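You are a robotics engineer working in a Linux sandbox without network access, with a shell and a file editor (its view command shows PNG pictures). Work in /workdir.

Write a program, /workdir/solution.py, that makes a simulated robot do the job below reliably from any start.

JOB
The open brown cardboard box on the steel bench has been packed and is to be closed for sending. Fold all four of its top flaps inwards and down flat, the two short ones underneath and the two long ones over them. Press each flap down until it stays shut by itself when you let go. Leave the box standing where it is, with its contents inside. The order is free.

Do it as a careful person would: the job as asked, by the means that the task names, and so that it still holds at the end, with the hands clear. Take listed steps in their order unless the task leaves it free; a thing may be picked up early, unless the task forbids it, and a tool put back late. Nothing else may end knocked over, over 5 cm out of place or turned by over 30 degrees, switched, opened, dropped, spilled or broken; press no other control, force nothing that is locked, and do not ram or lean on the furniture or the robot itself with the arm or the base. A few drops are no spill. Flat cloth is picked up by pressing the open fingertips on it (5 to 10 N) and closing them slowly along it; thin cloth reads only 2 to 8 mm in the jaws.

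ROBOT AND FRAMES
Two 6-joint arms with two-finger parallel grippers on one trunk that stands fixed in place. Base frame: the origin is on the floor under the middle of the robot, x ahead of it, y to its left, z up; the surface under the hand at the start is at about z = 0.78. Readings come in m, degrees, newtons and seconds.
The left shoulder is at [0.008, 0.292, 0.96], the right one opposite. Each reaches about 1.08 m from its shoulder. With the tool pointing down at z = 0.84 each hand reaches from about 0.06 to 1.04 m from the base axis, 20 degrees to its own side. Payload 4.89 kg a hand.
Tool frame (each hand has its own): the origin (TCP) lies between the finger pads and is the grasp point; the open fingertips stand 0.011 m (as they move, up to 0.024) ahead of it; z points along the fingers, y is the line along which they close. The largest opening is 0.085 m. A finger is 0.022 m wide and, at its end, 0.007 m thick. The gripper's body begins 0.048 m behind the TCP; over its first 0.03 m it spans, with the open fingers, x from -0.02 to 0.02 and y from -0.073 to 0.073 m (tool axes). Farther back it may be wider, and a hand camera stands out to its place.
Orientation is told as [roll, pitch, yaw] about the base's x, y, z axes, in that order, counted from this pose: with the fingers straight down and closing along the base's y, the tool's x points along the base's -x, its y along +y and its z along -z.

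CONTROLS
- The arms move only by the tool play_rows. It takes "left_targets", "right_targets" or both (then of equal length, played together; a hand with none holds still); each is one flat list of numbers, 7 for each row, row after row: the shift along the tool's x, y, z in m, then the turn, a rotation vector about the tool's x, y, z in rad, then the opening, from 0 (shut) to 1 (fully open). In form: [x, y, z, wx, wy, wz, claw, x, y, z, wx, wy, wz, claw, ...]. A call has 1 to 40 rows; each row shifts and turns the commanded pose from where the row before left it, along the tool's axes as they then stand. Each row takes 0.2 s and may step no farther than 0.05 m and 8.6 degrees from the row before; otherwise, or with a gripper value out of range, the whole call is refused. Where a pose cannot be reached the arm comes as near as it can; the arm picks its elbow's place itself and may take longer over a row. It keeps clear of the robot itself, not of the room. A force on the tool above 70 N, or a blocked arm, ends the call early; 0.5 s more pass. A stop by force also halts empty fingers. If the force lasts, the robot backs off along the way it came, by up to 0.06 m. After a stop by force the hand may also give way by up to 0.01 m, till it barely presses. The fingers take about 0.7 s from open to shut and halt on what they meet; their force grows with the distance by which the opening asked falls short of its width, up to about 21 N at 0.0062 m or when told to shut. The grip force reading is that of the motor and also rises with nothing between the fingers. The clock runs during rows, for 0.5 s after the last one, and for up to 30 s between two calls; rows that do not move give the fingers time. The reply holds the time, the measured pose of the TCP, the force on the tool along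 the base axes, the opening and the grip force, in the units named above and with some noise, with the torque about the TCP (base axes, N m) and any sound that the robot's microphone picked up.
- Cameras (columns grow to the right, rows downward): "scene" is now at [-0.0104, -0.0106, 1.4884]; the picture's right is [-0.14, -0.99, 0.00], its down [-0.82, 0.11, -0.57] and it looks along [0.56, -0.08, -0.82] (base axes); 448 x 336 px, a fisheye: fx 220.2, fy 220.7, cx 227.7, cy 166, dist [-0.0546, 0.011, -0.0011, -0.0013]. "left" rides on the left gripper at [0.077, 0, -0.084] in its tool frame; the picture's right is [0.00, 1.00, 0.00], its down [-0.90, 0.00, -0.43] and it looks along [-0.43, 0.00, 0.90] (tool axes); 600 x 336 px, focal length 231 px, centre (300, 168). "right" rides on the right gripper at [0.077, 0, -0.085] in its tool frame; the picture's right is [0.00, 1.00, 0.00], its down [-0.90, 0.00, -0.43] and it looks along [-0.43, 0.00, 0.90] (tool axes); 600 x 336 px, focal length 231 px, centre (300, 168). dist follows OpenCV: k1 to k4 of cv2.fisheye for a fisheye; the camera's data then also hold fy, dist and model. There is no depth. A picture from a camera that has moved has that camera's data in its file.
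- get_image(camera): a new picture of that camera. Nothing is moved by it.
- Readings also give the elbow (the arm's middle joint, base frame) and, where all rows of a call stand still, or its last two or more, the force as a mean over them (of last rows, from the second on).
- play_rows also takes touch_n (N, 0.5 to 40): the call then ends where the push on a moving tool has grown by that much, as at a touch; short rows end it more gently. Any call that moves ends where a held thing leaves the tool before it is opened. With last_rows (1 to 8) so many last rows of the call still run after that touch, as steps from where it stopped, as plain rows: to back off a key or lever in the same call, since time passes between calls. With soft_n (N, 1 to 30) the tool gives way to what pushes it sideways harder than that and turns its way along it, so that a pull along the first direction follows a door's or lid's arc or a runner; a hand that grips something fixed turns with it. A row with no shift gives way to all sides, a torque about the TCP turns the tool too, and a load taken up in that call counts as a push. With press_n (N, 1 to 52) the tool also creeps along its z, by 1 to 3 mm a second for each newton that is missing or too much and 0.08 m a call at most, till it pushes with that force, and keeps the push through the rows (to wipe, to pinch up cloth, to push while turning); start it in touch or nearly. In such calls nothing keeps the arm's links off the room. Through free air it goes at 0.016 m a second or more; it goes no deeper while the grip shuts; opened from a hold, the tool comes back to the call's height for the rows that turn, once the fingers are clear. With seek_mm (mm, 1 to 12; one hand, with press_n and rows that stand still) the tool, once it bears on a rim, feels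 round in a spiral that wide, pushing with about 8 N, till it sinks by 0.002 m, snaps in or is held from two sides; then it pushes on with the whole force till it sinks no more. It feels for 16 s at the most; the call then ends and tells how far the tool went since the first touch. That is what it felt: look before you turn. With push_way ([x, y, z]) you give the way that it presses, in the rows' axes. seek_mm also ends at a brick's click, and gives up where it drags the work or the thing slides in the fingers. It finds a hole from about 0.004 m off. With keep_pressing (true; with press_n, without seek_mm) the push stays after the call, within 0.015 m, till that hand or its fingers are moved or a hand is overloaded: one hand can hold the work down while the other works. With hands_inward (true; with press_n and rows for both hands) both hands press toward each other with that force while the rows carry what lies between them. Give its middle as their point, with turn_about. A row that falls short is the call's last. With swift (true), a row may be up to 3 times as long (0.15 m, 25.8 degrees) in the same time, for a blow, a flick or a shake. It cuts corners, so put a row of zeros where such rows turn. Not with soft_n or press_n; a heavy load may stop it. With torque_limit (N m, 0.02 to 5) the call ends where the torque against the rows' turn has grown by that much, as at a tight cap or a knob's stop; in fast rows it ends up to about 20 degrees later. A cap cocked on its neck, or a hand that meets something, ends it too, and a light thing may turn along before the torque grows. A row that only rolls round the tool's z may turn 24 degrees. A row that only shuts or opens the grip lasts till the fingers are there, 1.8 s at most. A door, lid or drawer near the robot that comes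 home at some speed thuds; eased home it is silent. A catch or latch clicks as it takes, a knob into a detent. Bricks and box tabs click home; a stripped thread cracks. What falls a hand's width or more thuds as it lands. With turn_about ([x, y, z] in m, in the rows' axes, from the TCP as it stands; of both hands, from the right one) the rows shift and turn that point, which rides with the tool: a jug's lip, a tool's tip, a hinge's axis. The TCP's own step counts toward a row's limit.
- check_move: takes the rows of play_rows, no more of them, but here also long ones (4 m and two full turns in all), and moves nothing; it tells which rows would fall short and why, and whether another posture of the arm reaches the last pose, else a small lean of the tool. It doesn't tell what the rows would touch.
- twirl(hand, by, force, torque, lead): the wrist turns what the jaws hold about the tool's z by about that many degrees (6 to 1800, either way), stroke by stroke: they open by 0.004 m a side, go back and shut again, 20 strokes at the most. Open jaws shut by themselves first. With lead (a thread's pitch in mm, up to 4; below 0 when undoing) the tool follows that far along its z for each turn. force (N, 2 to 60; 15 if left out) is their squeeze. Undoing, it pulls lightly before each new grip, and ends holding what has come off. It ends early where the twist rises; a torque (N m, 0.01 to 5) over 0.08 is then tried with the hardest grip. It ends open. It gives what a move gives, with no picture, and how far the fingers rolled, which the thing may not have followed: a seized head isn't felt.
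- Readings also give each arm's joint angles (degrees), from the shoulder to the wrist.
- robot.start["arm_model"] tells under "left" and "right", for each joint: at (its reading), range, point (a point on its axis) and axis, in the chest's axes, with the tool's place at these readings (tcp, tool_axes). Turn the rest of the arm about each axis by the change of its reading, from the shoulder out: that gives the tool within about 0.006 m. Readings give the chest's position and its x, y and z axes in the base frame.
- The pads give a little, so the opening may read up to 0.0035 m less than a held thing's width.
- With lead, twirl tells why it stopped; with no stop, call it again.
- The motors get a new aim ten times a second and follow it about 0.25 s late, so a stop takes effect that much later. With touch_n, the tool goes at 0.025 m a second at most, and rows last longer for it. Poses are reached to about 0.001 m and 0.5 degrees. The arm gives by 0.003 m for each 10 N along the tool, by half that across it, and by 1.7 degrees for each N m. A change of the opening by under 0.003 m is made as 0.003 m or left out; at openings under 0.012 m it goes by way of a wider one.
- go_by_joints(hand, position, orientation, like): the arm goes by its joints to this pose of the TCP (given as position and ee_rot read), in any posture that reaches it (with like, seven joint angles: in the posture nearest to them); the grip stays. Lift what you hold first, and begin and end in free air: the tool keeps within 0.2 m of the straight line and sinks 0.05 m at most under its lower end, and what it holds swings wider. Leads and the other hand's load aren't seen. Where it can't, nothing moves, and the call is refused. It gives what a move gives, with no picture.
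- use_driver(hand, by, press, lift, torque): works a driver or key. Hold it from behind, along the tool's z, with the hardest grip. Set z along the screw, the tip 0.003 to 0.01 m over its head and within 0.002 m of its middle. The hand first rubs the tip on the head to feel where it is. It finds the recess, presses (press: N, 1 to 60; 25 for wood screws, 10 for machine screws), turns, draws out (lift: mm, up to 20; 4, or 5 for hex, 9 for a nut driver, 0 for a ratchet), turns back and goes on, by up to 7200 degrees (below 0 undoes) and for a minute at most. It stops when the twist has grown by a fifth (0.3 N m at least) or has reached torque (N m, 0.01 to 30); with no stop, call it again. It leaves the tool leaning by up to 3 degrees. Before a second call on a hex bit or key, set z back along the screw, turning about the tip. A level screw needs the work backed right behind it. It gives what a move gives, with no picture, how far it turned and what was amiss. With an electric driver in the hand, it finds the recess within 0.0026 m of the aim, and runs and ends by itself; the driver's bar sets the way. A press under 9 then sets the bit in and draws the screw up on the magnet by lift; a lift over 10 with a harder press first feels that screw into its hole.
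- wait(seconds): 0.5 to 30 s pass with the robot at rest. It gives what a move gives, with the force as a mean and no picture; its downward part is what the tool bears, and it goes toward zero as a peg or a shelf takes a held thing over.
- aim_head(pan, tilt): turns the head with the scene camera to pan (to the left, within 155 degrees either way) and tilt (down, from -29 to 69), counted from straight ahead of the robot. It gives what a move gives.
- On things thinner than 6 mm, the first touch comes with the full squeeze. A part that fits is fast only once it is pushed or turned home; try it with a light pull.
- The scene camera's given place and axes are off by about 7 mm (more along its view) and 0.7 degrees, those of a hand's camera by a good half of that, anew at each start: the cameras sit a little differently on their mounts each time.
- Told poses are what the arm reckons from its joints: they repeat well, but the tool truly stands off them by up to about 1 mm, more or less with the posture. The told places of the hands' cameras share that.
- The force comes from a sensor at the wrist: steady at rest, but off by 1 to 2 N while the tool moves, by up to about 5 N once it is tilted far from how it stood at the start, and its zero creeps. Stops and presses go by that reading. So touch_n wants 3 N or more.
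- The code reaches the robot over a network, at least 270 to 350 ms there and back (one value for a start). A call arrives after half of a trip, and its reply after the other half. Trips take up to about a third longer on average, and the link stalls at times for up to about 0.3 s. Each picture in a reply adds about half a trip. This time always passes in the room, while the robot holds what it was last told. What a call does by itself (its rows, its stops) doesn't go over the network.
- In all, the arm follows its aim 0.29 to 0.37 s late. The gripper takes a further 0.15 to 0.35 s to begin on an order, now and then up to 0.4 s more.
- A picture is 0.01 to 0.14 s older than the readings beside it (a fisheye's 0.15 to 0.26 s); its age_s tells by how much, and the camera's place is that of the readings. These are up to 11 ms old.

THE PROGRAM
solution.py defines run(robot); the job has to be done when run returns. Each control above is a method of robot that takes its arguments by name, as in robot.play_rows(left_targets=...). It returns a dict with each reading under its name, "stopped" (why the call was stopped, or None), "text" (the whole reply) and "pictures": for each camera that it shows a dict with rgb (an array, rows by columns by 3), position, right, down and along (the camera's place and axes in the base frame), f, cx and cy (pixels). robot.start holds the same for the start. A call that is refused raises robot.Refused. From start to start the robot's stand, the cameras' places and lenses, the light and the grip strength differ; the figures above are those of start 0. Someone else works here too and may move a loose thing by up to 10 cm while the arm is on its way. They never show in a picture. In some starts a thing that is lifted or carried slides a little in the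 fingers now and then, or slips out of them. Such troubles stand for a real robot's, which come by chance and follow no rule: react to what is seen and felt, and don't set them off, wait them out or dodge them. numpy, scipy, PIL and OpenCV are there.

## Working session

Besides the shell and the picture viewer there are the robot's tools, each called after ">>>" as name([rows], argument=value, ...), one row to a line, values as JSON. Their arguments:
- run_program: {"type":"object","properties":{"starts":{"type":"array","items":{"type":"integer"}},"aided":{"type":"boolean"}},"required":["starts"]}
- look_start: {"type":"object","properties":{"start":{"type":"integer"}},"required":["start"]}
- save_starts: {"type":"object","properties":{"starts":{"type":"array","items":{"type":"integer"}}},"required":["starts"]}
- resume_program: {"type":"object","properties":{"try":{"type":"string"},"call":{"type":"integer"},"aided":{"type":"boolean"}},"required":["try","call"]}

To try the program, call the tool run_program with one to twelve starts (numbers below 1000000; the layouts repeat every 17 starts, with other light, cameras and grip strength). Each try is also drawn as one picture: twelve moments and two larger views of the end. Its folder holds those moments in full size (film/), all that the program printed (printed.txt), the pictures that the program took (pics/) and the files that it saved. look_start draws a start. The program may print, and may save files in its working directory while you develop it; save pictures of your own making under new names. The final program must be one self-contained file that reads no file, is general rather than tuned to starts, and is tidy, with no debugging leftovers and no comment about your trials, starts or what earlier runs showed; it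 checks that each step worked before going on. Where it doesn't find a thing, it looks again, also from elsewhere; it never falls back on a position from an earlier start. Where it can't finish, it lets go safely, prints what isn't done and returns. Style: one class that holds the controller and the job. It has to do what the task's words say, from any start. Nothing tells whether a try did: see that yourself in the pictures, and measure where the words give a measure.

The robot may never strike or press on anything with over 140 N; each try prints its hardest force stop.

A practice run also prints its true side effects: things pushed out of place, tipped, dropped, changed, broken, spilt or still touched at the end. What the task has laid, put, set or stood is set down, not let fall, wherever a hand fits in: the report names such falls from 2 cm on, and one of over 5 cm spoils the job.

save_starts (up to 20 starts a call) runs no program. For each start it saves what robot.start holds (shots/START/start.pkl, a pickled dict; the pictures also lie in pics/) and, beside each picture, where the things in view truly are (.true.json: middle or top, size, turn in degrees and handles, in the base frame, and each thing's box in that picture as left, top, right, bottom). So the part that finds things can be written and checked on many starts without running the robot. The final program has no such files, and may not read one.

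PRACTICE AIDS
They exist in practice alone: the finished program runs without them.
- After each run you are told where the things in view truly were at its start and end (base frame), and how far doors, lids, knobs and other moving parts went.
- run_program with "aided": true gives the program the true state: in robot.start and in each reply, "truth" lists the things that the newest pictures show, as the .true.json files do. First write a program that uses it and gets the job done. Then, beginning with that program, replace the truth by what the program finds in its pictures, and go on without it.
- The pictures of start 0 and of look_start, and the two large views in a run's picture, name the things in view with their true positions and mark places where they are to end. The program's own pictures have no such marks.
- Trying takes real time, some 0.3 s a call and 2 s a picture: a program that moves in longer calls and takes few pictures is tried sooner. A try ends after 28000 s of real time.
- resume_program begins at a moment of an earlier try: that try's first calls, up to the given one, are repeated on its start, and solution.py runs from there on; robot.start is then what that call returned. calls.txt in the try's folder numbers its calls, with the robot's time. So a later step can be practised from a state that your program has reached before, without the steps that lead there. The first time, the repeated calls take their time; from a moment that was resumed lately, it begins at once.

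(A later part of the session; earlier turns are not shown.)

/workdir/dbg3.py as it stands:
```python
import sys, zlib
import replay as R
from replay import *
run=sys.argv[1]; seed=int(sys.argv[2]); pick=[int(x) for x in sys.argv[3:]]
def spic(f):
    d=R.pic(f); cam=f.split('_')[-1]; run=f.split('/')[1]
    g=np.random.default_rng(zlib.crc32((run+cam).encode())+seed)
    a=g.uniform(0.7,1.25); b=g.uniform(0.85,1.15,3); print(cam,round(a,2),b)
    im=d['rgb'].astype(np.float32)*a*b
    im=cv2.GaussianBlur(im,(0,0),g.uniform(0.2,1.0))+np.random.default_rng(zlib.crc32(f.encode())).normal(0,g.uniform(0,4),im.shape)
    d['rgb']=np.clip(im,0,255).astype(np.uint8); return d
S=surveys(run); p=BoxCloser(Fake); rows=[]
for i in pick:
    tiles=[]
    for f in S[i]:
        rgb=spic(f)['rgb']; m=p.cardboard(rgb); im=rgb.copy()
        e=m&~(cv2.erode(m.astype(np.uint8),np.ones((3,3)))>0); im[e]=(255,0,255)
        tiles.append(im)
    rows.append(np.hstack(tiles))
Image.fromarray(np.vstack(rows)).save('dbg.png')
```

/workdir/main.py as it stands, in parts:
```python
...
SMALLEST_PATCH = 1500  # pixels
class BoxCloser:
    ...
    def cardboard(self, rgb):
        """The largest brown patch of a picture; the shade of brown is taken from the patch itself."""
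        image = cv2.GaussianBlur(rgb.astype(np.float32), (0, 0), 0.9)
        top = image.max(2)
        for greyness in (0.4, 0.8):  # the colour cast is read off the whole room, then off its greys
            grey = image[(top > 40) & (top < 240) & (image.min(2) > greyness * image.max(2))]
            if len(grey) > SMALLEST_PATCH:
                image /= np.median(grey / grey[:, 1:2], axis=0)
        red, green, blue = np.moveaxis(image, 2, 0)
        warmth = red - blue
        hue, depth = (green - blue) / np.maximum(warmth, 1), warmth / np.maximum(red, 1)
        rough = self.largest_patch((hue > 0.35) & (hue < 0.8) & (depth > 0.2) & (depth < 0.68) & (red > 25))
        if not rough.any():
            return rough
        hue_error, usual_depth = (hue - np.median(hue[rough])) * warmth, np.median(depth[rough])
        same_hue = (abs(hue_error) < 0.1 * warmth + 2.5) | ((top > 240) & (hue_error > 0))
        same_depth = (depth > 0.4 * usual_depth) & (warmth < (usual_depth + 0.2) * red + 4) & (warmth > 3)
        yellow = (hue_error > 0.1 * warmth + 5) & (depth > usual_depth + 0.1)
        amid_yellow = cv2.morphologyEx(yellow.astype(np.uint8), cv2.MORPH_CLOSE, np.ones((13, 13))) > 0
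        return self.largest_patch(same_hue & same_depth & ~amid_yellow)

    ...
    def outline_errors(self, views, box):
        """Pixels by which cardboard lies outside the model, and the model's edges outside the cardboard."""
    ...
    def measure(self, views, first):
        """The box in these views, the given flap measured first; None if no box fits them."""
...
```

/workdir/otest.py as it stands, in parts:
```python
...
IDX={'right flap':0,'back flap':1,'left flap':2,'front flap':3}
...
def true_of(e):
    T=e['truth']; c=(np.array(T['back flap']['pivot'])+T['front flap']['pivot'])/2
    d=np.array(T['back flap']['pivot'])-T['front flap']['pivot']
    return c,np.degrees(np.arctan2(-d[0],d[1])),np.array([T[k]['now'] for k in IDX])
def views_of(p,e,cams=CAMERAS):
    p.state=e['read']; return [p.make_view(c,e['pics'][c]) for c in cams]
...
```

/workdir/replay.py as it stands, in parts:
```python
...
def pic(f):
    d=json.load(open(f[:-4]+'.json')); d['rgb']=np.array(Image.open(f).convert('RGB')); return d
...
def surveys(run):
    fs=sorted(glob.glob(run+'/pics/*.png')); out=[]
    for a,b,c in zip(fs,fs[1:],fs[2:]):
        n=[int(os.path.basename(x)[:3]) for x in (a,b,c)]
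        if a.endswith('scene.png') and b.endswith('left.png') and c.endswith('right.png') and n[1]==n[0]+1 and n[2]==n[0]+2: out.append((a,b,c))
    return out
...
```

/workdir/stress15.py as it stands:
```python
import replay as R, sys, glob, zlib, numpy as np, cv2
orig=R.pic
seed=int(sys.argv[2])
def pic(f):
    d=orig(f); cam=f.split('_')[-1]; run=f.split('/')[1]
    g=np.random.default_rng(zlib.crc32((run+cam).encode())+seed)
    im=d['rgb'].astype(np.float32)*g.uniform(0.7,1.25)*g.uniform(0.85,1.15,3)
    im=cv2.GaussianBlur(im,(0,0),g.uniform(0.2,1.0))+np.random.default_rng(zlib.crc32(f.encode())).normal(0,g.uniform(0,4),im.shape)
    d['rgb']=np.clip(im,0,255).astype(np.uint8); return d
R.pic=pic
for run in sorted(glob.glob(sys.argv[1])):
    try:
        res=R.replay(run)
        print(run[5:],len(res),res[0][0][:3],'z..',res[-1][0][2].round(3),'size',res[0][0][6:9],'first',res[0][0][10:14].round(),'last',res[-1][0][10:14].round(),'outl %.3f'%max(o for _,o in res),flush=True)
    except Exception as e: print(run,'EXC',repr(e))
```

View /workdir/dbg.png

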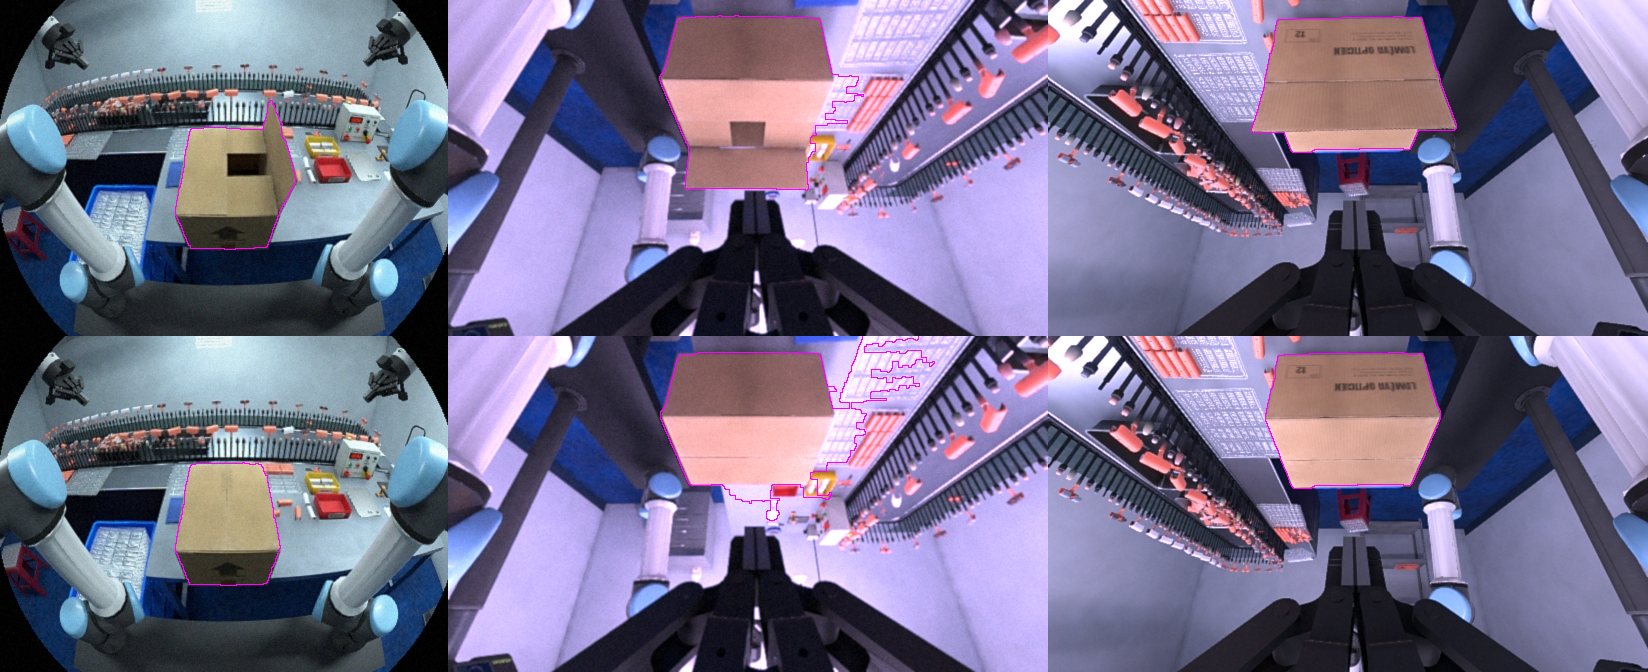

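```bash
cd /workdir && export OMP_NUM_THREADS=1 OPENBLAS_NUM_THREADS=1 && python3 - <<'EOF'
s=open('main.py').read()
s=s.replace("""        top = image.max(2)
        for greyness""","""        top = image.max(2)
        image[image[..., 2] > 240] = 0  # what is burnt out to white tells no colour
        for greyness""")
open('main.py','w').write(s)
EOF
python3 dbg3.py runs/015_start30002 1 3 4 >/dev/null
python3 - <<'EOF'
# how bright does the blue channel get inside the box in real pictures?
import glob,numpy as np
from replay import *
p=BoxCloser(Fake); w=[]
for run in sorted(glob.glob('runs/01[4-7]_*')):
    for f in surveys(run)[-1]:
        rgb=pic(f)['rgb']; m=cv2.erode(p.cardboard(rgb).astype(np.uint8),np.ones((7,7)))>0
        w.append((np.percentile(rgb[m][:,2],99.5),np.percentile(rgb[m][:,0],99.5),f))
for x in sorted(w)[-5:]: print(x)
EOF
```

```text
(np.float64(188.0), np.float64(236.0), 'runs/017_start456790/pics/134_left.png')
(np.float64(189.0), np.float64(255.0), 'runs/014_start2006/pics/081_scene.png')
(np.float64(190.0), np.float64(214.0), 'runs/017_start456790/pics/133_scene.png')
(np.float64(196.0), np.float64(255.0), 'runs/014_start2012/pics/083_right.png')
(np.float64(217.0), np.float64(255.0), 'runs/016_start410006/pics/081_left.png')
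```

View /workdir/dbg.png

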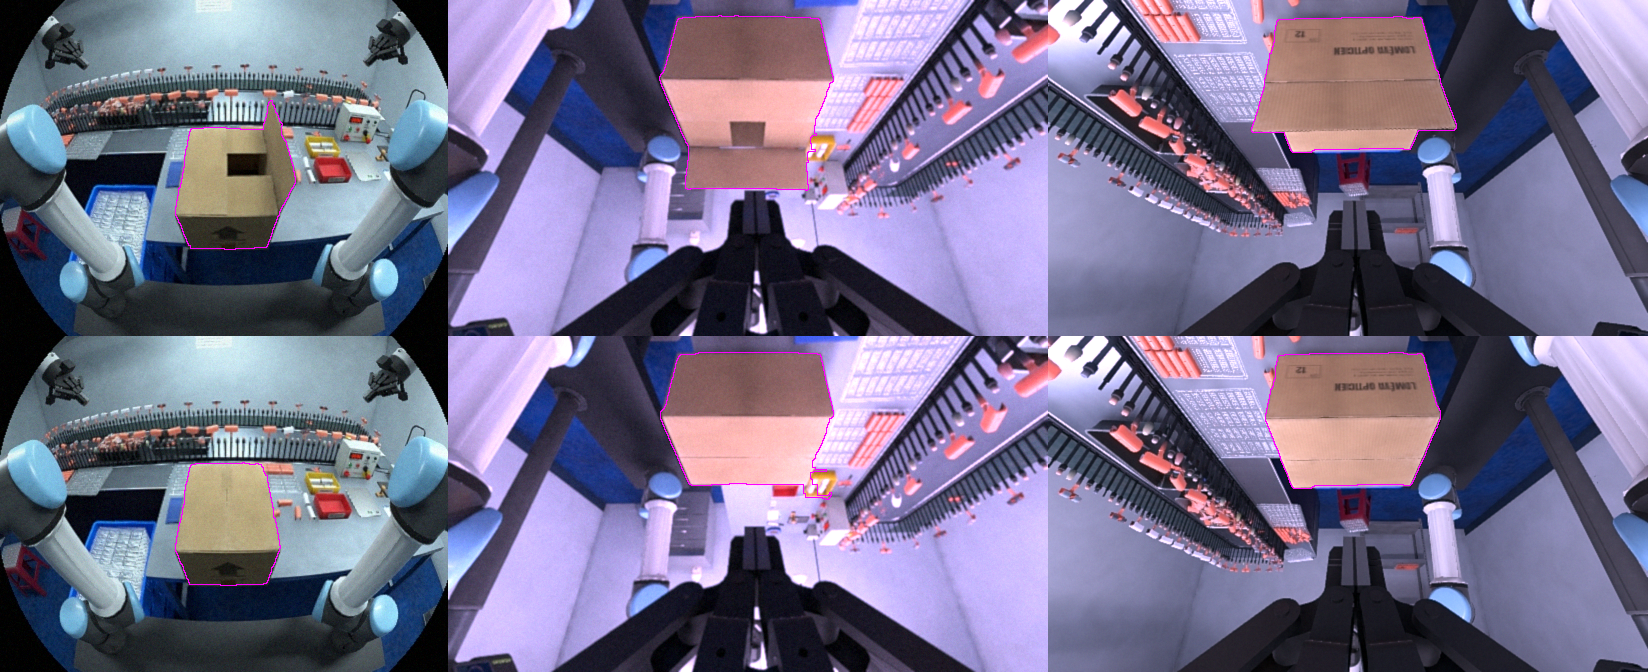

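```bash
cd /workdir && export OMP_NUM_THREADS=1 OPENBLAS_NUM_THREADS=1 && sed -i 's/image\[image\[..., 2\] > 240\] = 0/image[image[..., 2] > 248] = 0/' main.py && (timeout 570 python3 stress15.py 'runs/01[456]_*' 2 > s2.txt 2>&1 &  timeout 570 python3 stress15.py 'runs/01[456]_*' 1 > s1.txt 2>&1; wait); wc -l s1.txt s2.txt; grep -hv -E '^0\S+ 5 .*last \[-90. -(90|88). -90. -(90|88).\] outl 0.0[0-2]' s1.txt s2.txt
```

```text
  36 s1.txt
  37 s2.txt
  73 total
014_start2002 5 [0.43  0.007 1.044] z.. 1.045 size [0.375 0.272 0.238] first [7. 8. 8. 8.] last [-90. -90. -90. -90.] outl 0.031
014_start2005 5 [0.48  0.007 1.047] z.. 1.051 size [0.373 0.273 0.237] first [7. 8. 8. 8.] last [-90. -90. -90. -86.] outl 0.014
runs/014_start2012 4 NO FIT
014_start2012 4 [0.479 0.051 1.037] z.. 1.04 size [0.374 0.275 0.238] first [7. 8. 8. 8.] last [-90.   8. -90. -90.] outl 0.031
016_start410006 5 [0.475 0.053 1.039] z.. 1.04 size [0.378 0.276 0.238] first [7. 8. 8. 8.] last [-90. -90. -90. -90.] outl 0.043
016_start410007 5 [0.427 0.004 1.04 ] z.. 1.042 size [0.372 0.273 0.237] first [7. 8. 8. 8.] last [-90. -90. -90. -90.] outl 0.054
```

```bash
cd /workdir && export OMP_NUM_THREADS=1 OPENBLAS_NUM_THREADS=1 && grep -c "NO FIT" s1.txt s2.txt; grep -l -- "-86" s1.txt s2.txt; python3 dbg3.py runs/014_start2012 2 4; cp dbg.png s_a.png; python3 dbg3.py runs/016_start410006 2 4; cp dbg.png s_b.png;  python3 dbg3.py runs/016_start410007 2 4; cp dbg.png s_c.png; python3 -c "
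from PIL import Image; import numpy as np
Image.fromarray(np.vstack([np.array(Image.open(f)) for f in ('s_a.png','s_b.png','s_c.png')])).save('dbg.png')"
```

```text
s1.txt:0
s2.txt:1
s2.txt
scene.png 1.08 [1.021 1.146 0.881]
left.png 0.84 [0.869 0.957 1.035]
right.png 1.25 [0.918 1.121 0.962]
scene.png 0.97 [1.111 1.143 0.876]
left.png 0.76 [1.031 1.138 0.989]
right.png 0.83 [1.021 1.006 1.073]
scene.png 0.96 [0.887 1.093 1.002]
left.png 0.92 [1.109 0.967 1.115]
right.png 0.87 [0.999 0.98  1.107]
```

View /workdir/dbg.png

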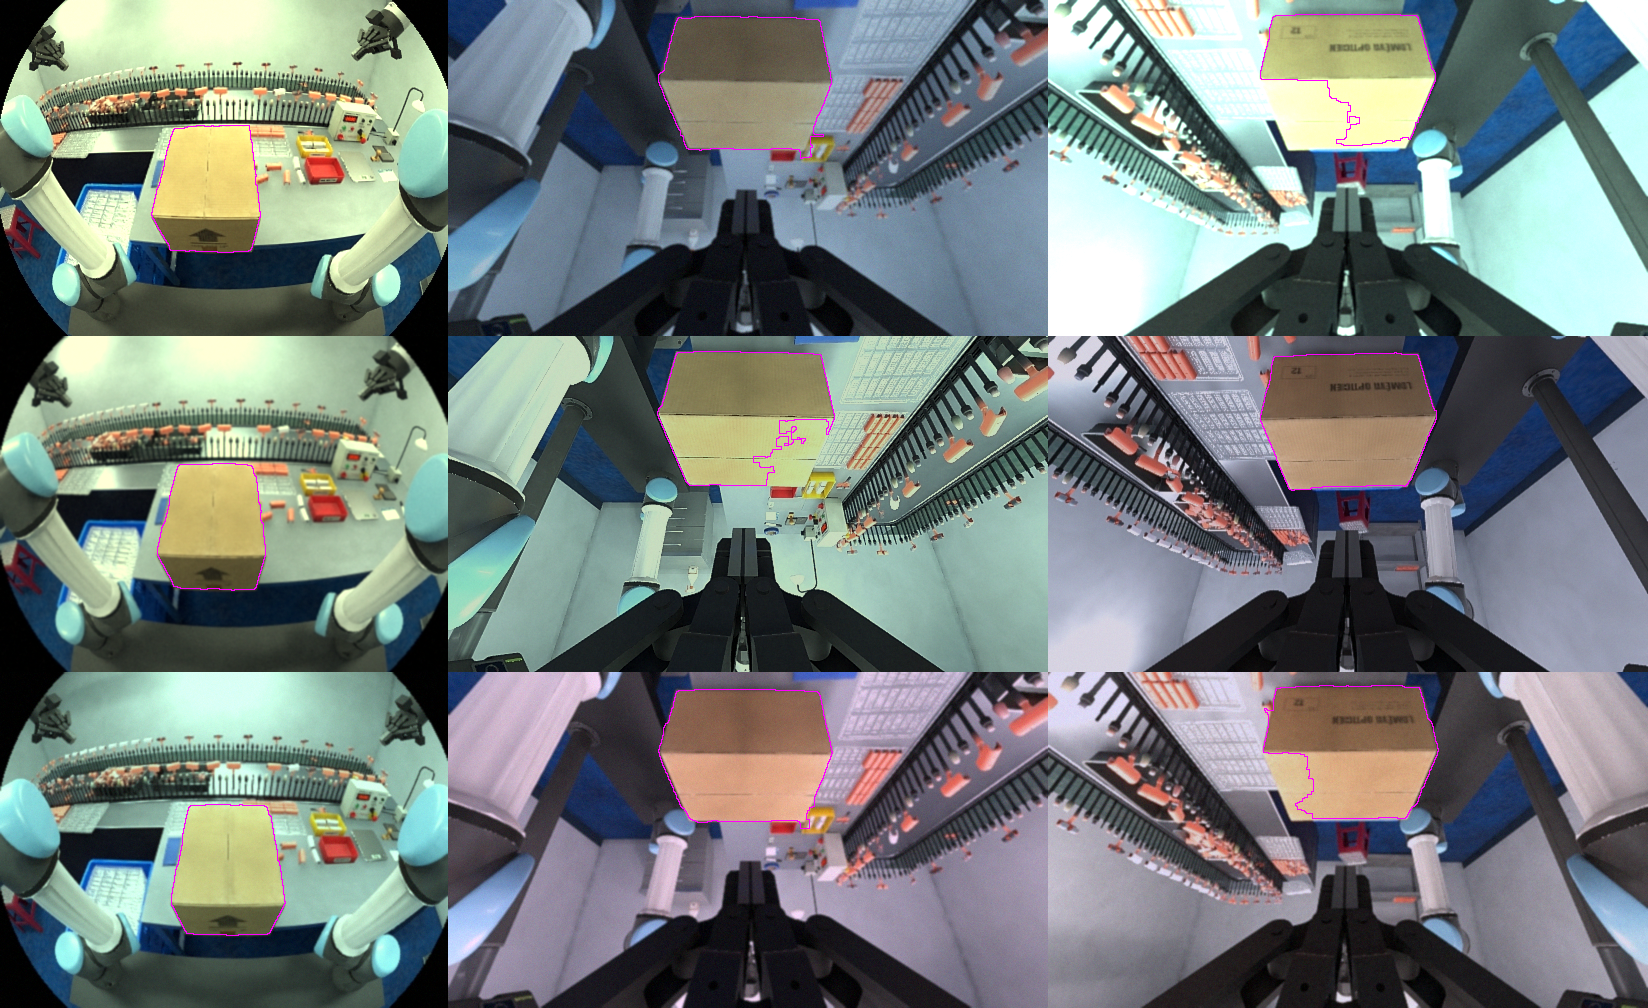

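```bash
cd /workdir && export OMP_NUM_THREADS=1 OPENBLAS_NUM_THREADS=1 && cat > pairtest.py <<'EOF'
import pickle,glob,sys,numpy as np
from otest import *
for cams in [eval(a) for a in sys.argv[2:]]:
  bad=[];pe=[];n=0;sz=[];yw=[]
  for f in sorted(glob.glob(sys.argv[1])):
    log=pickle.load(open(f,'rb')); p=BoxCloser(Fake)
    for i,e in enumerate(log):
        kind=e['tag'].split()[-1]; k=IDX.get(' '.join(e['tag'].split()[:2]),0)
        if kind in('above','beside'): continue
        if kind in('part','done') and p.box is not None: p.box[10+k]=-90; p.pressed[k]=True
        V=views_of(p,e,cams); b=p.measure(V,k); c,yaw,a=true_of(e); n+=1
        if b is None: print(f,i,'NO FIT'); continue
        p.box=b; err=b[10:14]-a; bad.append(np.mean(p.outline_errors(V,b)>3)); pe.append(b[:3]-c); sz.append(b[6:10])
        if abs(err).max()>6 or (a[err>2.5]<-89).any(): print(f[5:16],i,e['tag'],'true',a.round(),'err',err.round())
  print(cams,n,'looks; outlier max %.3f'%max(bad),'centre err',np.min(pe,0),np.max(pe,0),'size',np.min(sz,0),np.max(sz,0),flush=True)
EOF
(timeout 570 python3 pairtest.py 'runs/00[567]*/log.pkl' "('left','right')" "('scene','left')" > o1.txt 2>&1 &  timeout 570 python3 pairtest.py 'runs/00[567]*/log.pkl' "('scene','right')" > o2.txt 2>&1; wait); cat o1.txt o2.txt
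```

```text
005_start2/ 3 right flap done true [-90.   5.   7.   5.] err [ 93. -95.  -3. -95.]
runs/005_start2/log.pkl 6 NO FIT
runs/005_start2/log.pkl 9 NO FIT
runs/005_start2/log.pkl 12 NO FIT
006_start0/ 3 right flap done true [-90.   5.   7.   5.] err [74.  2. -3.  2.]
006_start0/ 6 left flap done true [-90.   5. -90.   5.] err [74.  2. 70.  2.]
runs/006_start0/log.pkl 9 NO FIT
runs/006_start0/log.pkl 12 NO FIT
runs/006_start1/log.pkl 9 NO FIT
runs/006_start1/log.pkl 12 NO FIT
006_start10 3 right flap done true [-90.   5.   7.   5.] err [74.  2. -3.  2.]
006_start10 6 left flap done true [-90.   5. -90.   5.] err [74.  2.  0.  2.]
runs/006_start10/log.pkl 9 NO FIT
runs/006_start10/log.pkl 12 NO FIT
006_start11 6 left flap done true [-90.   5. -90.   5.] err [ 0.  2. 70.  2.]
006_start11 9 back flap done true [-90. -90. -90.   5.] err [ 0. 27.  0.  2.]
006_start11 12 front flap done true [-90. -90. -90. -90.] err [ 0. 22.  0. 27.]
006_start12 3 right flap done true [-90.   5.   7.   5.] err [76.  2. -3.  2.]
006_start12 6 left flap done true [-90.   5. -90.   5.] err [75.  2. 70.  2.]
runs/006_start12/log.pkl 9 NO FIT
runs/006_start12/log.pkl 12 NO FIT
006_start3/ 6 left flap done true [-90.   5. -90.   5.] err [ 0.  2. 70.  2.]
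runs/006_start3/log.pkl 9 NO FIT
006_start3/ 12 front flap done true [-90. -90. -90. -90.] err [ 0. 22.  0. 28.]
runs/006_start4/log.pkl 9 NO FIT
runs/006_start4/log.pkl 12 NO FIT
006_start5/ 3 right flap done true [-90.   5.   7.   5.] err [74.  2. -3.  2.]
006_start5/ 6 left flap done true [-90.   5. -90.   5.] err [75.  2. 70.  2.]
runs/006_start5/log.pkl 9 NO FIT
runs/006_start5/log.pkl 12 NO FIT
006_start6/ 3 right flap done true [-90.   5.   7.   5.] err [74.  2. -3. -1.]
006_start6/ 6 left flap done true [-90.   5. -90.   5.] err [74.  2.  0. -1.]
runs/006_start6/log.pkl 9 NO FIT
006_start6/ 12 front flap done true [-90. -90. -90. -90.] err [ 0. 27.  0. 28.]
runs/006_start7/log.pkl 9 NO FIT
runs/006_start7/log.pkl 12 NO FIT
006_start8/ 3 right flap done true [-90.   5.   7.   5.] err [ 93. -95.  -3. -95.]
runs/006_start8/log.pkl 6 NO FIT
runs/006_start8/log.pkl 9 NO FIT
runs/006_start8/log.pkl 12 NO FIT
006_start9/ 3 right flap done true [-90.   5.   7.   5.] err [74.  2. -3. -1.]
006_start9/ 6 left flap done true [-90.   5. -90.   5.] err [75.  2. 70.  2.]
runs/006_start9/log.pkl 9 NO FIT
runs/006_start9/log.pkl 12 NO FIT
007_start12 3 right flap part true [-76.   5.   7.   1.] err [-14.   2.   1.   3.]
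007_start12 4 right flap part true [-82.   5.   7.   1.] err [-8.  2.  1.  3.]
007_start12 7 left flap part true [-90.   5. -72.   1.] err [  0.   2. -18.   3.]
007_start13 3 right flap part true [-72.   5.   7.   1.] err [-18.   2.   1.   2.]
007_start13 4 right flap part true [-81.   5.   7.   1.] err [-9.  2.  1.  2.]
007_start13 7 left flap part true [-90.   5. -70.   1.] err [  0.   2. -16.   2.]
007_start13 8 left flap part true [-90.   5. -84.   1.] err [ 0.  3. -6.  2.]
007_start14 3 right flap part true [-69.   5.   7.   1.] err [-21.   2.   1.   3.]
007_start14 4 right flap part true [-81.   5.   7.   1.] err [-9.  2.  1.  3.]
007_start14 7 left flap part true [-90.   5. -80.   1.] err [  0.   2. -10.   2.]
('left', 'right') 119 looks; outlier max 0.079 centre err [-0.004 -0.003 -0.009] [0.007 0.009 0.004] size [0.334 0.264 0.169 0.132] [0.381 0.343 0.247 0.17 ]
('scene', 'left') 119 looks; outlier max 0.037 centre err [-0.006  0.001  0.004] [0.011 0.022 0.022] size [0.356 0.262 0.226 0.13 ] [0.375 0.274 0.238 0.137]
007_start12 4 right flap part true [-82.   5.   7.   1.] err [-8.  3.  4.  2.]
007_start12 16 front flap part true [-90. -90. -90. -84.] err [ 0.  0.  0. -6.]
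007_start13 16 front flap part true [-90. -90. -90. -83.] err [ 0.  0.  0. -7.]
007_start14 11 back flap part true [-90. -76. -90.   1.] err [  0.   4.   0. -73.]
007_start14 12 back flap part true [-90. -82. -90.   1.] err [  0.   5.   0. -85.]
007_start14 16 front flap part true [-90. -90. -90. -83.] err [ 0.  0.  0. -7.]
('scene', 'right') 119 looks; outlier max 0.041 centre err [ 0.001 -0.007 -0.009] [0.018 0.011 0.008] size [0.37  0.268 0.234 0.134] [0.383 0.279 0.248 0.139]
```

```bash
cd /workdir && export OMP_NUM_THREADS=1 OPENBLAS_NUM_THREADS=1 && python3 - <<'EOF'
s=open('main.py').read()
old=s[s.index("        top = image.max(2)\n        image[image"):s.index("        red, green, blue = np.moveaxis")]
new='''        clipped, well_lit = image > 240, (image.max(2) > 40) & (image.max(2) < 240)
        image[image[..., 2] > 248] = 0  # what is burnt out to white tells no colour
        for greyness in (0.4, 0.8):  # the colour cast is read off the whole room, then off its greys
            grey = image[well_lit & (image.min(2) > greyness * image.max(2))]
            if len(grey) > SMALLEST_PATCH:
                image /= np.median(grey / grey[:, 1:2], axis=0)
'''
s=s.replace(old,new)
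s=s.replace("| ((top > 240) & (hue_error > 0))","| (clipped[..., 0] & (hue_error > 0)) | clipped[..., 1]")
open('main.py','w').write(s)
EOF
sed -n 282,305p main.py; awk 'length>120' main.py
(timeout 570 python3 stress15.py 'runs/01[456]_*' 2 > s2.txt 2>&1 &  timeout 570 python3 stress15.py 'runs/01[456]_*' 3 > s1.txt 2>&1; wait); wc -l s1.txt s2.txt; grep -v -E '^0\S+ 5 .*last \[-90. -(90|88). -90. -(90|88).\] outl 0.0[0-2]' s1.txt s2.txt
```

```text
    def cardboard(self, rgb):
        """The largest brown patch of a picture; the shade of brown is taken from the patch itself."""
        image = cv2.GaussianBlur(rgb.astype(np.float32), (0, 0), 0.9)
        clipped, well_lit = image > 240, (image.max(2) > 40) & (image.max(2) < 240)
        image[image[..., 2] > 248] = 0  # what is burnt out to white tells no colour
        for greyness in (0.4, 0.8):  # the colour cast is read off the whole room, then off its greys
            grey = image[well_lit & (image.min(2) > greyness * image.max(2))]
            if len(grey) > SMALLEST_PATCH:
                image /= np.median(grey / grey[:, 1:2], axis=0)
        red, green, blue = np.moveaxis(image, 2, 0)
        warmth = red - blue
        hue, depth = (green - blue) / np.maximum(warmth, 1), warmth / np.maximum(red, 1)
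        rough = self.largest_patch((hue > 0.35) & (hue < 0.8) & (depth > 0.2) & (depth < 0.68) & (red > 25))
        if not rough.any():
            return rough
        hue_error, usual_depth = (hue - np.median(hue[rough])) * warmth, np.median(depth[rough])
        same_hue = (abs(hue_error) < 0.1 * warmth + 2.5) | (clipped[..., 0] & (hue_error > 0)) | clipped[..., 1]
        same_depth = (depth > 0.4 * usual_depth) & (warmth < (usual_depth + 0.2) * red + 4) & (warmth > 3)
        yellow = (hue_error > 0.1 * warmth + 5) & (depth > usual_depth + 0.1)
        amid_yellow = cv2.morphologyEx(yellow.astype(np.uint8), cv2.MORPH_CLOSE, np.ones((13, 13))) > 0
        return self.largest_patch(same_hue & same_depth & ~amid_yellow)

    def make_view(self, camera, picture):
        """What the fit needs of a picture, as a pinhole camera would see it."""
  36 s1.txt
  36 s2.txt
  72 total
s1.txt:016_start410007 5 [0.427 0.004 1.041] z.. 1.043 size [0.373 0.272 0.237] first [7. 8. 8. 8.] last [-90. -90. -90. -90.] outl 0.058
s2.txt:014_start2005 5 [0.48  0.007 1.047] z.. 1.051 size [0.373 0.273 0.237] first [7. 8. 8. 8.] last [-90. -90. -90. -86.] outl 0.014
s2.txt:016_start410006 5 [0.475 0.053 1.039] z.. 1.04 size [0.378 0.276 0.238] first [7. 8. 8. 8.] last [-90. -90. -90. -90.] outl 0.043
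s2.txt:016_start410007 5 [0.427 0.004 1.04 ] z.. 1.042 size [0.372 0.273 0.237] first [7. 8. 8. 8.] last [-90. -90. -90. -90.] outl 0.054
```

```bash
cd /workdir && export OMP_NUM_THREADS=1 OPENBLAS_NUM_THREADS=1 && (timeout 570 python3 replay.py 'runs/01[4567]_*' > r1.txt 2>&1 &  timeout 570 python3 otest.py 'runs/00[567]*/log.pkl' > o1.txt 2>&1; wait); wc -l r1.txt; grep -v -E ' 5 z .*last \[-90. -90. -90. -90.\] outl 0.0[01]' r1.txt; cat o1.txt; cp main.py solution.py; md5sum solution.py
```

```text
48 r1.txt
runs/017_start456790 7 z [1.045 1.045 1.046 1.046 1.047 1.047 1.047] last [-90. -90. -90. -90.] outl 0.010
007_start12 4 right flap part true [-82.   5.   7.   1.] err [-8.  2.  1.  2.]
007_start12 7 left flap part true [-90.   5. -72.   1.] err [ 0.  2. -6.  2.]
007_start12 8 left flap part true [-90.   5. -85.   1.] err [ 0.  2. -5.  2.]
119 looks; outlier share max 0.026 centre err min/max [-0.003 -0.002 -0.001] [0.011 0.011 0.008]
still check max by flap [np.float64(0.0026), np.float64(0.0029), np.float64(0.0041), np.float64(0.0021)] min area 5820
67a916f26f6b9fd7ff12f568eaf5c766  solution.py
```

>>> run_program(starts=[456790,600022,600092,600082,600052,600037,600102,600110,600023,600058,600028,600034])

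```text
start 456790: the program ran to its end; ended at 154 s after 67 calls; force stops 0; side effects: none; picture: runs/024_start456790/film.png
truly, at the start (base frame, m): cardboard box left flap middle [0.279, 0.049, 1.099], turned to 7.1 degrees (shut -90.0, open 60.0); cardboard box right flap middle [0.668, 0.051, 1.107], turned to 5.5 degrees (shut -90.0, open 60.0); cardboard box back flap middle [0.474, 0.193, 1.108], turned to 5.3 degrees (shut -90.0, open 60.0); cardboard box front flap middle [0.475, -0.093, 1.108], turned to 5.0 degrees (shut -90.0, open 60.0); cardboard box middle [0.478, 0.05, 0.921], turned 0.0 degrees
truly, at the end (base frame, m): cardboard box left flap middle [0.357, 0.05, 1.033], turned to -90.0 degrees (shut -90.0, open 60.0); cardboard box back flap middle [0.476, 0.119, 1.04], turned to -90.0 degrees (shut -90.0, open 60.0); cardboard box front flap middle [0.476, -0.019, 1.04], turned to -90.0 degrees (shut -90.0, open 60.0)
truly, parts that move: cardboard box left flap turns from -90 (shut) to 60 (open) degrees: 7.1 at the start, -90 to 7.1 on the way, -90 at the end; cardboard box right flap turns from -90 (shut) to 60 (open) degrees: 5.5 at the start, -90 to 5.5 on the way, -90 at the end; cardboard box back flap turns from -90 (shut) to 60 (open) degrees: 5.3 at the start, -90 to 5.4 on the way, -90 at the end; cardboard box front flap turns from -90 (shut) to 60 (open) degrees: 5 at the start, -90 to 5.2 on the way, -90 at the end
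The box is closed: all four flaps lie flat, the short ones underneath.

start 600022: the program ran to its end; ended at 157 s after 67 calls; force stops 0; side effects: none; picture: runs/024_start600022/film.png
truly, at the start (base frame, m): cardboard box left flap middle [0.229, -0.001, 1.099], turned to 7.1 degrees (shut -90.0, open 60.0); cardboard box right flap middle [0.618, 0.001, 1.107], turned to 5.5 degrees (shut -90.0, open 60.0); cardboard box back flap middle [0.424, 0.143, 1.108], turned to 5.3 degrees (shut -90.0, open 60.0); cardboard box front flap middle [0.425, -0.143, 1.108], turned to 5.0 degrees (shut -90.0, open 60.0); cardboard box middle [0.428, 0.0, 0.921], turned 0.0 degrees
truly, at the end (base frame, m): cardboard box left flap middle [0.308, 0.0, 1.033], turned to -90.0 degrees (shut -90.0, open 60.0); cardboard box back flap middle [0.426, 0.069, 1.04], turned to -90.0 degrees (shut -90.0, open 60.0); cardboard box front flap middle [0.426, -0.069, 1.04], turned to -90.0 degrees (shut -90.0, open 60.0)
truly, parts that move: cardboard box left flap turns from -90 (shut) to 60 (open) degrees: 7.1 at the start, -90 to 7.1 on the way, -90 at the end; cardboard box right flap turns from -90 (shut) to 60 (open) degrees: 5.5 at the start, -90 to 5.5 on the way, -90 at the end; cardboard box back flap turns from -90 (shut) to 60 (open) degrees: 5.3 at the start, -90 to 5.4 on the way, -90 at the end; cardboard box front flap turns from -90 (shut) to 60 (open) degrees: 5 at the start, -90 to 5.2 on the way, -90 at the end
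The box is closed: all four flaps lie flat, the short ones underneath.

start 600092: the program ran to its end; ended at 154 s after 67 calls; force stops 0; side effects: none; picture: runs/024_start600092/film.png
truly, at the start (base frame, m): cardboard box left flap middle [0.279, 0.049, 1.099], turned to 7.1 degrees (shut -90.0, open 60.0); cardboard box right flap middle [0.668, 0.051, 1.107], turned to 5.5 degrees (shut -90.0, open 60.0); cardboard box back flap middle [0.474, 0.193, 1.108], turned to 5.3 degrees (shut -90.0, open 60.0); cardboard box front flap middle [0.475, -0.093, 1.108], turned to 5.0 degrees (shut -90.0, open 60.0); cardboard box middle [0.478, 0.05, 0.921], turned 0.0 degrees
truly, at the end (base frame, m): cardboard box left flap middle [0.358, 0.05, 1.033], turned to -90.0 degrees (shut -90.0, open 60.0); cardboard box back flap middle [0.476, 0.119, 1.04], turned to -90.0 degrees (shut -90.0, open 60.0); cardboard box front flap middle [0.476, -0.019, 1.04], turned to -90.0 degrees (shut -90.0, open 60.0)
truly, parts that move: cardboard box left flap turns from -90 (shut) to 60 (open) degrees: 7.1 at the start, -90 to 7.1 on the way, -90 at the end; cardboard box right flap turns from -90 (shut) to 60 (open) degrees: 5.5 at the start, -90 to 5.5 on the way, -90 at the end; cardboard box back flap turns from -90 (shut) to 60 (open) degrees: 5.3 at the start, -90 to 5.4 on the way, -90 at the end; cardboard box front flap turns from -90 (shut) to 60 (open) degrees: 5 at the start, -90 to 5.2 on the way, -90 at the end
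The box is closed: all four flaps lie flat, the short ones underneath.

start 600082: the program ran to its end; ended at 149 s after 67 calls; force stops 0; side effects: none; picture: runs/024_start600082/film.png
truly, at the start (base frame, m): cardboard box left flap middle [0.279, -0.001, 1.099], turned to 7.1 degrees (shut -90.0, open 60.0); cardboard box right flap middle [0.668, 0.001, 1.107], turned to 5.5 degrees (shut -90.0, open 60.0); cardboard box back flap middle [0.474, 0.143, 1.108], turned to 5.3 degrees (shut -90.0, open 60.0); cardboard box front flap middle [0.475, -0.143, 1.108], turned to 5.0 degrees (shut -90.0, open 60.0); cardboard box middle [0.478, 0.0, 0.921], turned 0.0 degrees
truly, at the end (base frame, m): cardboard box left flap middle [0.357, 0.0, 1.033], turned to -90.0 degrees (shut -90.0, open 60.0); cardboard box back flap middle [0.476, 0.069, 1.04], turned to -90.0 degrees (shut -90.0, open 60.0); cardboard box front flap middle [0.476, -0.069, 1.04], turned to -90.0 degrees (shut -90.0, open 60.0)
truly, parts that move: cardboard box left flap turns from -90 (shut) to 60 (open) degrees: 7.1 at the start, -90 to 7.1 on the way, -90 at the end; cardboard box right flap turns from -90 (shut) to 60 (open) degrees: 5.5 at the start, -90 to 5.5 on the way, -90 at the end; cardboard box back flap turns from -90 (shut) to 60 (open) degrees: 5.3 at the start, -90 to 5.4 on the way, -90 at the end; cardboard box front flap turns from -90 (shut) to 60 (open) degrees: 5 at the start, -90 to 5.2 on the way, -90 at the end
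The box is closed: all four flaps lie flat, the short ones underneath.

start 600052: the program ran to its end; ended at 153 s after 67 calls; force stops 0; side effects: none; picture: runs/024_start600052/film.png
truly, at the start (base frame, m): cardboard box left flap middle [0.279, 0.049, 1.099], turned to 7.1 degrees (shut -90.0, open 60.0); cardboard box right flap middle [0.668, 0.051, 1.107], turned to 5.5 degrees (shut -90.0, open 60.0); cardboard box back flap middle [0.474, 0.193, 1.108], turned to 5.3 degrees (shut -90.0, open 60.0); cardboard box front flap middle [0.475, -0.093, 1.108], turned to 5.0 degrees (shut -90.0, open 60.0)
truly, at the end (base frame, m): cardboard box left flap middle [0.358, 0.05, 1.033], turned to -90.0 degrees (shut -90.0, open 60.0); cardboard box back flap middle [0.476, 0.119, 1.04], turned to -90.0 degrees (shut -90.0, open 60.0); cardboard box front flap middle [0.476, -0.019, 1.04], turned to -90.0 degrees (shut -90.0, open 60.0)
truly, parts that move: cardboard box left flap turns from -90 (shut) to 60 (open) degrees: 7.1 at the start, -90 to 7.1 on the way, -90 at the end; cardboard box right flap turns from -90 (shut) to 60 (open) degrees: 5.5 at the start, -90 to 5.5 on the way, -90 at the end; cardboard box back flap turns from -90 (shut) to 60 (open) degrees: 5.3 at the start, -90 to 5.4 on the way, -90 at the end; cardboard box front flap turns from -90 (shut) to 60 (open) degrees: 5 at the start, -90 to 5.2 on the way, -90 at the end
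The box is closed: all four flaps lie flat, the short ones underneath.

start 600037: the program ran to its end; ended at 150 s after 67 calls; force stops 0; side effects: none; picture: runs/024_start600037/film.png
truly, at the start (base frame, m): cardboard box left flap middle [0.279, -0.001, 1.099], turned to 7.1 degrees (shut -90.0, open 60.0); cardboard box right flap middle [0.668, 0.001, 1.107], turned to 5.5 degrees (shut -90.0, open 60.0); cardboard box back flap middle [0.474, 0.144, 1.108], turned to 5.3 degrees (shut -90.0, open 60.0); cardboard box front flap middle [0.475, -0.143, 1.108], turned to 5.0 degrees (shut -90.0, open 60.0)
truly, at the end (base frame, m): cardboard box left flap middle [0.358, 0.0, 1.033], turned to -90.0 degrees (shut -90.0, open 60.0); cardboard box back flap middle [0.476, 0.069, 1.04], turned to -90.0 degrees (shut -90.0, open 60.0); cardboard box front flap middle [0.476, -0.069, 1.04], turned to -90.0 degrees (shut -90.0, open 60.0)
truly, parts that move: cardboard box left flap turns from -90 (shut) to 60 (open) degrees: 7.1 at the start, -90 to 7.1 on the way, -90 at the end; cardboard box right flap turns from -90 (shut) to 60 (open) degrees: 5.5 at the start, -90 to 5.5 on the way, -90 at the end; cardboard box back flap turns from -90 (shut) to 60 (open) degrees: 5.3 at the start, -90 to 5.4 on the way, -90 at the end; cardboard box front flap turns from -90 (shut) to 60 (open) degrees: 5 at the start, -90 to 5.2 on the way, -90 at the end
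The box is closed: all four flaps lie flat, the short ones underneath.

start 600102: the program ran to its end; ended at 151 s after 68 calls; force stops 0; side effects: none; picture: runs/024_start600102/film.png
truly, at the start (base frame, m): cardboard box left flap middle [0.279, -0.001, 1.099], turned to 7.1 degrees (shut -90.0, open 60.0); cardboard box right flap middle [0.668, 0.001, 1.107], turned to 5.5 degrees (shut -90.0, open 60.0); cardboard box back flap middle [0.474, 0.143, 1.108], turned to 5.3 degrees (shut -90.0, open 60.0); cardboard box front flap middle [0.475, -0.143, 1.108], turned to 5.0 degrees (shut -90.0, open 60.0)
truly, at the end (base frame, m): cardboard box left flap middle [0.357, 0.0, 1.033], turned to -90.0 degrees (shut -90.0, open 60.0); cardboard box back flap middle [0.476, 0.069, 1.04], turned to -90.0 degrees (shut -90.0, open 60.0); cardboard box front flap middle [0.476, -0.069, 1.04], turned to -90.0 degrees (shut -90.0, open 60.0)
truly, parts that move: cardboard box left flap turns from -90 (shut) to 60 (open) degrees: 7.1 at the start, -90 to 7.1 on the way, -90 at the end; cardboard box right flap turns from -90 (shut) to 60 (open) degrees: 5.5 at the start, -90 to 5.5 on the way, -90 at the end; cardboard box back flap turns from -90 (shut) to 60 (open) degrees: 5.3 at the start, -90 to 5.5 on the way, -90 at the end; cardboard box front flap turns from -90 (shut) to 60 (open) degrees: 5 at the start, -90 to 5.1 on the way, -90 at the end
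The box is closed: all four flaps lie flat, the short ones underneath.

start 600110: the program ran to its end; ended at 147 s after 67 calls; force stops 0; side effects: none; picture: runs/024_start600110/film.png
truly, at the start (base frame, m): cardboard box left flap middle [0.229, -0.001, 1.099], turned to 7.1 degrees (shut -90.0, open 60.0); cardboard box right flap middle [0.618, 0.001, 1.107], turned to 5.5 degrees (shut -90.0, open 60.0); cardboard box back flap middle [0.424, 0.143, 1.108], turned to 5.3 degrees (shut -90.0, open 60.0); cardboard box front flap middle [0.425, -0.143, 1.108], turned to 5.0 degrees (shut -90.0, open 60.0); cardboard box middle [0.428, 0.0, 0.921], turned 0.0 degrees
truly, at the end (base frame, m): cardboard box left flap middle [0.308, 0.0, 1.033], turned to -90.0 degrees (shut -90.0, open 60.0); cardboard box back flap middle [0.426, 0.069, 1.04], turned to -90.0 degrees (shut -90.0, open 60.0); cardboard box front flap middle [0.426, -0.069, 1.04], turned to -90.0 degrees (shut -90.0, open 60.0)
truly, parts that move: cardboard box left flap turns from -90 (shut) to 60 (open) degrees: 7.1 at the start, -90 to 7.1 on the way, -90 at the end; cardboard box right flap turns from -90 (shut) to 60 (open) degrees: 5.5 at the start, -90 to 5.5 on the way, -90 at the end; cardboard box back flap turns from -90 (shut) to 60 (open) degrees: 5.3 at the start, -90 to 5.4 on the way, -90 at the end; cardboard box front flap turns from -90 (shut) to 60 (open) degrees: 5 at the start, -90 to 5.2 on the way, -90 at the end
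The box is closed: all four flaps lie flat, the short ones underneath.

start 600023: the program ran to its end; ended at 159 s after 67 calls; force stops 0; side effects: none; picture: runs/024_start600023/film.png
truly, at the start (base frame, m): cardboard box left flap middle [0.279, -0.001, 1.099], turned to 7.1 degrees (shut -90.0, open 60.0); cardboard box right flap middle [0.668, 0.001, 1.107], turned to 5.5 degrees (shut -90.0, open 60.0); cardboard box back flap middle [0.474, 0.144, 1.108], turned to 5.3 degrees (shut -90.0, open 60.0); cardboard box front flap middle [0.475, -0.143, 1.108], turned to 5.0 degrees (shut -90.0, open 60.0)
truly, at the end (base frame, m): cardboard box left flap middle [0.358, 0.0, 1.033], turned to -90.0 degrees (shut -90.0, open 60.0); cardboard box back flap middle [0.476, 0.069, 1.04], turned to -90.0 degrees (shut -90.0, open 60.0); cardboard box front flap middle [0.476, -0.069, 1.04], turned to -90.0 degrees (shut -90.0, open 60.0)
truly, parts that move: cardboard box left flap turns from -90 (shut) to 60 (open) degrees: 7.1 at the start, -90 to 7.1 on the way, -90 at the end; cardboard box right flap turns from -90 (shut) to 60 (open) degrees: 5.5 at the start, -90 to 5.5 on the way, -90 at the end; cardboard box back flap turns from -90 (shut) to 60 (open) degrees: 5.3 at the start, -90 to 5.4 on the way, -90 at the end; cardboard box front flap turns from -90 (shut) to 60 (open) degrees: 5 at the start, -90 to 5.2 on the way, -90 at the end
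The box is closed: all four flaps lie flat, the short ones underneath.

start 600058: the program ran to its end; ended at 146 s after 67 calls; force stops 0; side effects: none; picture: runs/024_start600058/film.png
truly, at the start (base frame, m): cardboard box left flap middle [0.279, 0.049, 1.099], turned to 7.1 degrees (shut -90.0, open 60.0); cardboard box right flap middle [0.668, 0.051, 1.107], turned to 5.5 degrees (shut -90.0, open 60.0); cardboard box back flap middle [0.474, 0.193, 1.108], turned to 5.3 degrees (shut -90.0, open 60.0); cardboard box front flap middle [0.475, -0.093, 1.108], turned to 5.0 degrees (shut -90.0, open 60.0); cardboard box middle [0.478, 0.05, 0.921], turned 0.0 degrees
truly, at the end (base frame, m): cardboard box left flap middle [0.358, 0.05, 1.033], turned to -90.0 degrees (shut -90.0, open 60.0); cardboard box back flap middle [0.476, 0.119, 1.04], turned to -90.0 degrees (shut -90.0, open 60.0); cardboard box front flap middle [0.476, -0.019, 1.04], turned to -90.0 degrees (shut -90.0, open 60.0)
truly, parts that move: cardboard box left flap turns from -90 (shut) to 60 (open) degrees: 7.1 at the start, -90 to 7.1 on the way, -90 at the end; cardboard box right flap turns from -90 (shut) to 60 (open) degrees: 5.5 at the start, -90 to 5.5 on the way, -90 at the end; cardboard box back flap turns from -90 (shut) to 60 (open) degrees: 5.3 at the start, -90 to 5.4 on the way, -90 at the end; cardboard box front flap turns from -90 (shut) to 60 (open) degrees: 5 at the start, -90 to 5.2 on the way, -90 at the end
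The box is closed: all four flaps lie flat, the short ones underneath.

start 600028: the program ran to its end; ended at 156 s after 67 calls; force stops 0; side effects: none; picture: runs/024_start600028/film.png
truly, at the start (base frame, m): cardboard box left flap middle [0.229, -0.001, 1.099], turned to 7.1 degrees (shut -90.0, open 60.0); cardboard box right flap middle [0.618, 0.001, 1.107], turned to 5.5 degrees (shut -90.0, open 60.0); cardboard box back flap middle [0.424, 0.144, 1.108], turned to 5.3 degrees (shut -90.0, open 60.0); cardboard box front flap middle [0.425, -0.143, 1.108], turned to 5.0 degrees (shut -90.0, open 60.0)
truly, at the end (base frame, m): cardboard box left flap middle [0.308, 0.0, 1.033], turned to -90.0 degrees (shut -90.0, open 60.0); cardboard box back flap middle [0.426, 0.069, 1.04], turned to -90.0 degrees (shut -90.0, open 60.0); cardboard box front flap middle [0.426, -0.069, 1.04], turned to -90.0 degrees (shut -90.0, open 60.0)
truly, parts that move: cardboard box left flap turns from -90 (shut) to 60 (open) degrees: 7.1 at the start, -90 to 7.1 on the way, -90 at the end; cardboard box right flap turns from -90 (shut) to 60 (open) degrees: 5.5 at the start, -90 to 5.5 on the way, -90 at the end; cardboard box back flap turns from -90 (shut) to 60 (open) degrees: 5.3 at the start, -90 to 5.4 on the way, -90 at the end; cardboard box front flap turns from -90 (shut) to 60 (open) degrees: 5 at the start, -90 to 5.2 on the way, -90 at the end
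The box is closed: all four flaps lie flat, the short ones underneath.

start 600034: the program ran to its end; ended at 147 s after 67 calls; force stops 0; side effects: none; picture: runs/024_start600034/film.png
truly, at the start (base frame, m): cardboard box left flap middle [0.279, -0.001, 1.099], turned to 7.1 degrees (shut -90.0, open 60.0); cardboard box right flap middle [0.668, 0.001, 1.107], turned to 5.5 degrees (shut -90.0, open 60.0); cardboard box back flap middle [0.474, 0.144, 1.108], turned to 5.3 degrees (shut -90.0, open 60.0); cardboard box front flap middle [0.475, -0.143, 1.108], turned to 5.0 degrees (shut -90.0, open 60.0)
truly, at the end (base frame, m): cardboard box left flap middle [0.358, 0.0, 1.033], turned to -90.0 degrees (shut -90.0, open 60.0); cardboard box back flap middle [0.476, 0.069, 1.04], turned to -90.0 degrees (shut -90.0, open 60.0); cardboard box front flap middle [0.476, -0.069, 1.04], turned to -90.0 degrees (shut -90.0, open 60.0)
truly, parts that move: cardboard box left flap turns from -90 (shut) to 60 (open) degrees: 7.1 at the start, -90 to 7.1 on the way, -90 at the end; cardboard box right flap turns from -90 (shut) to 60 (open) degrees: 5.5 at the start, -90 to 5.5 on the way, -90 at the end; cardboard box back flap turns from -90 (shut) to 60 (open) degrees: 5.3 at the start, -90 to 5.4 on the way, -90 at the end; cardboard box front flap turns from -90 (shut) to 60 (open) degrees: 5 at the start, -90 to 5.2 on the way, -90 at the end
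The box is closed: all four flaps lie flat, the short ones underneath.
```

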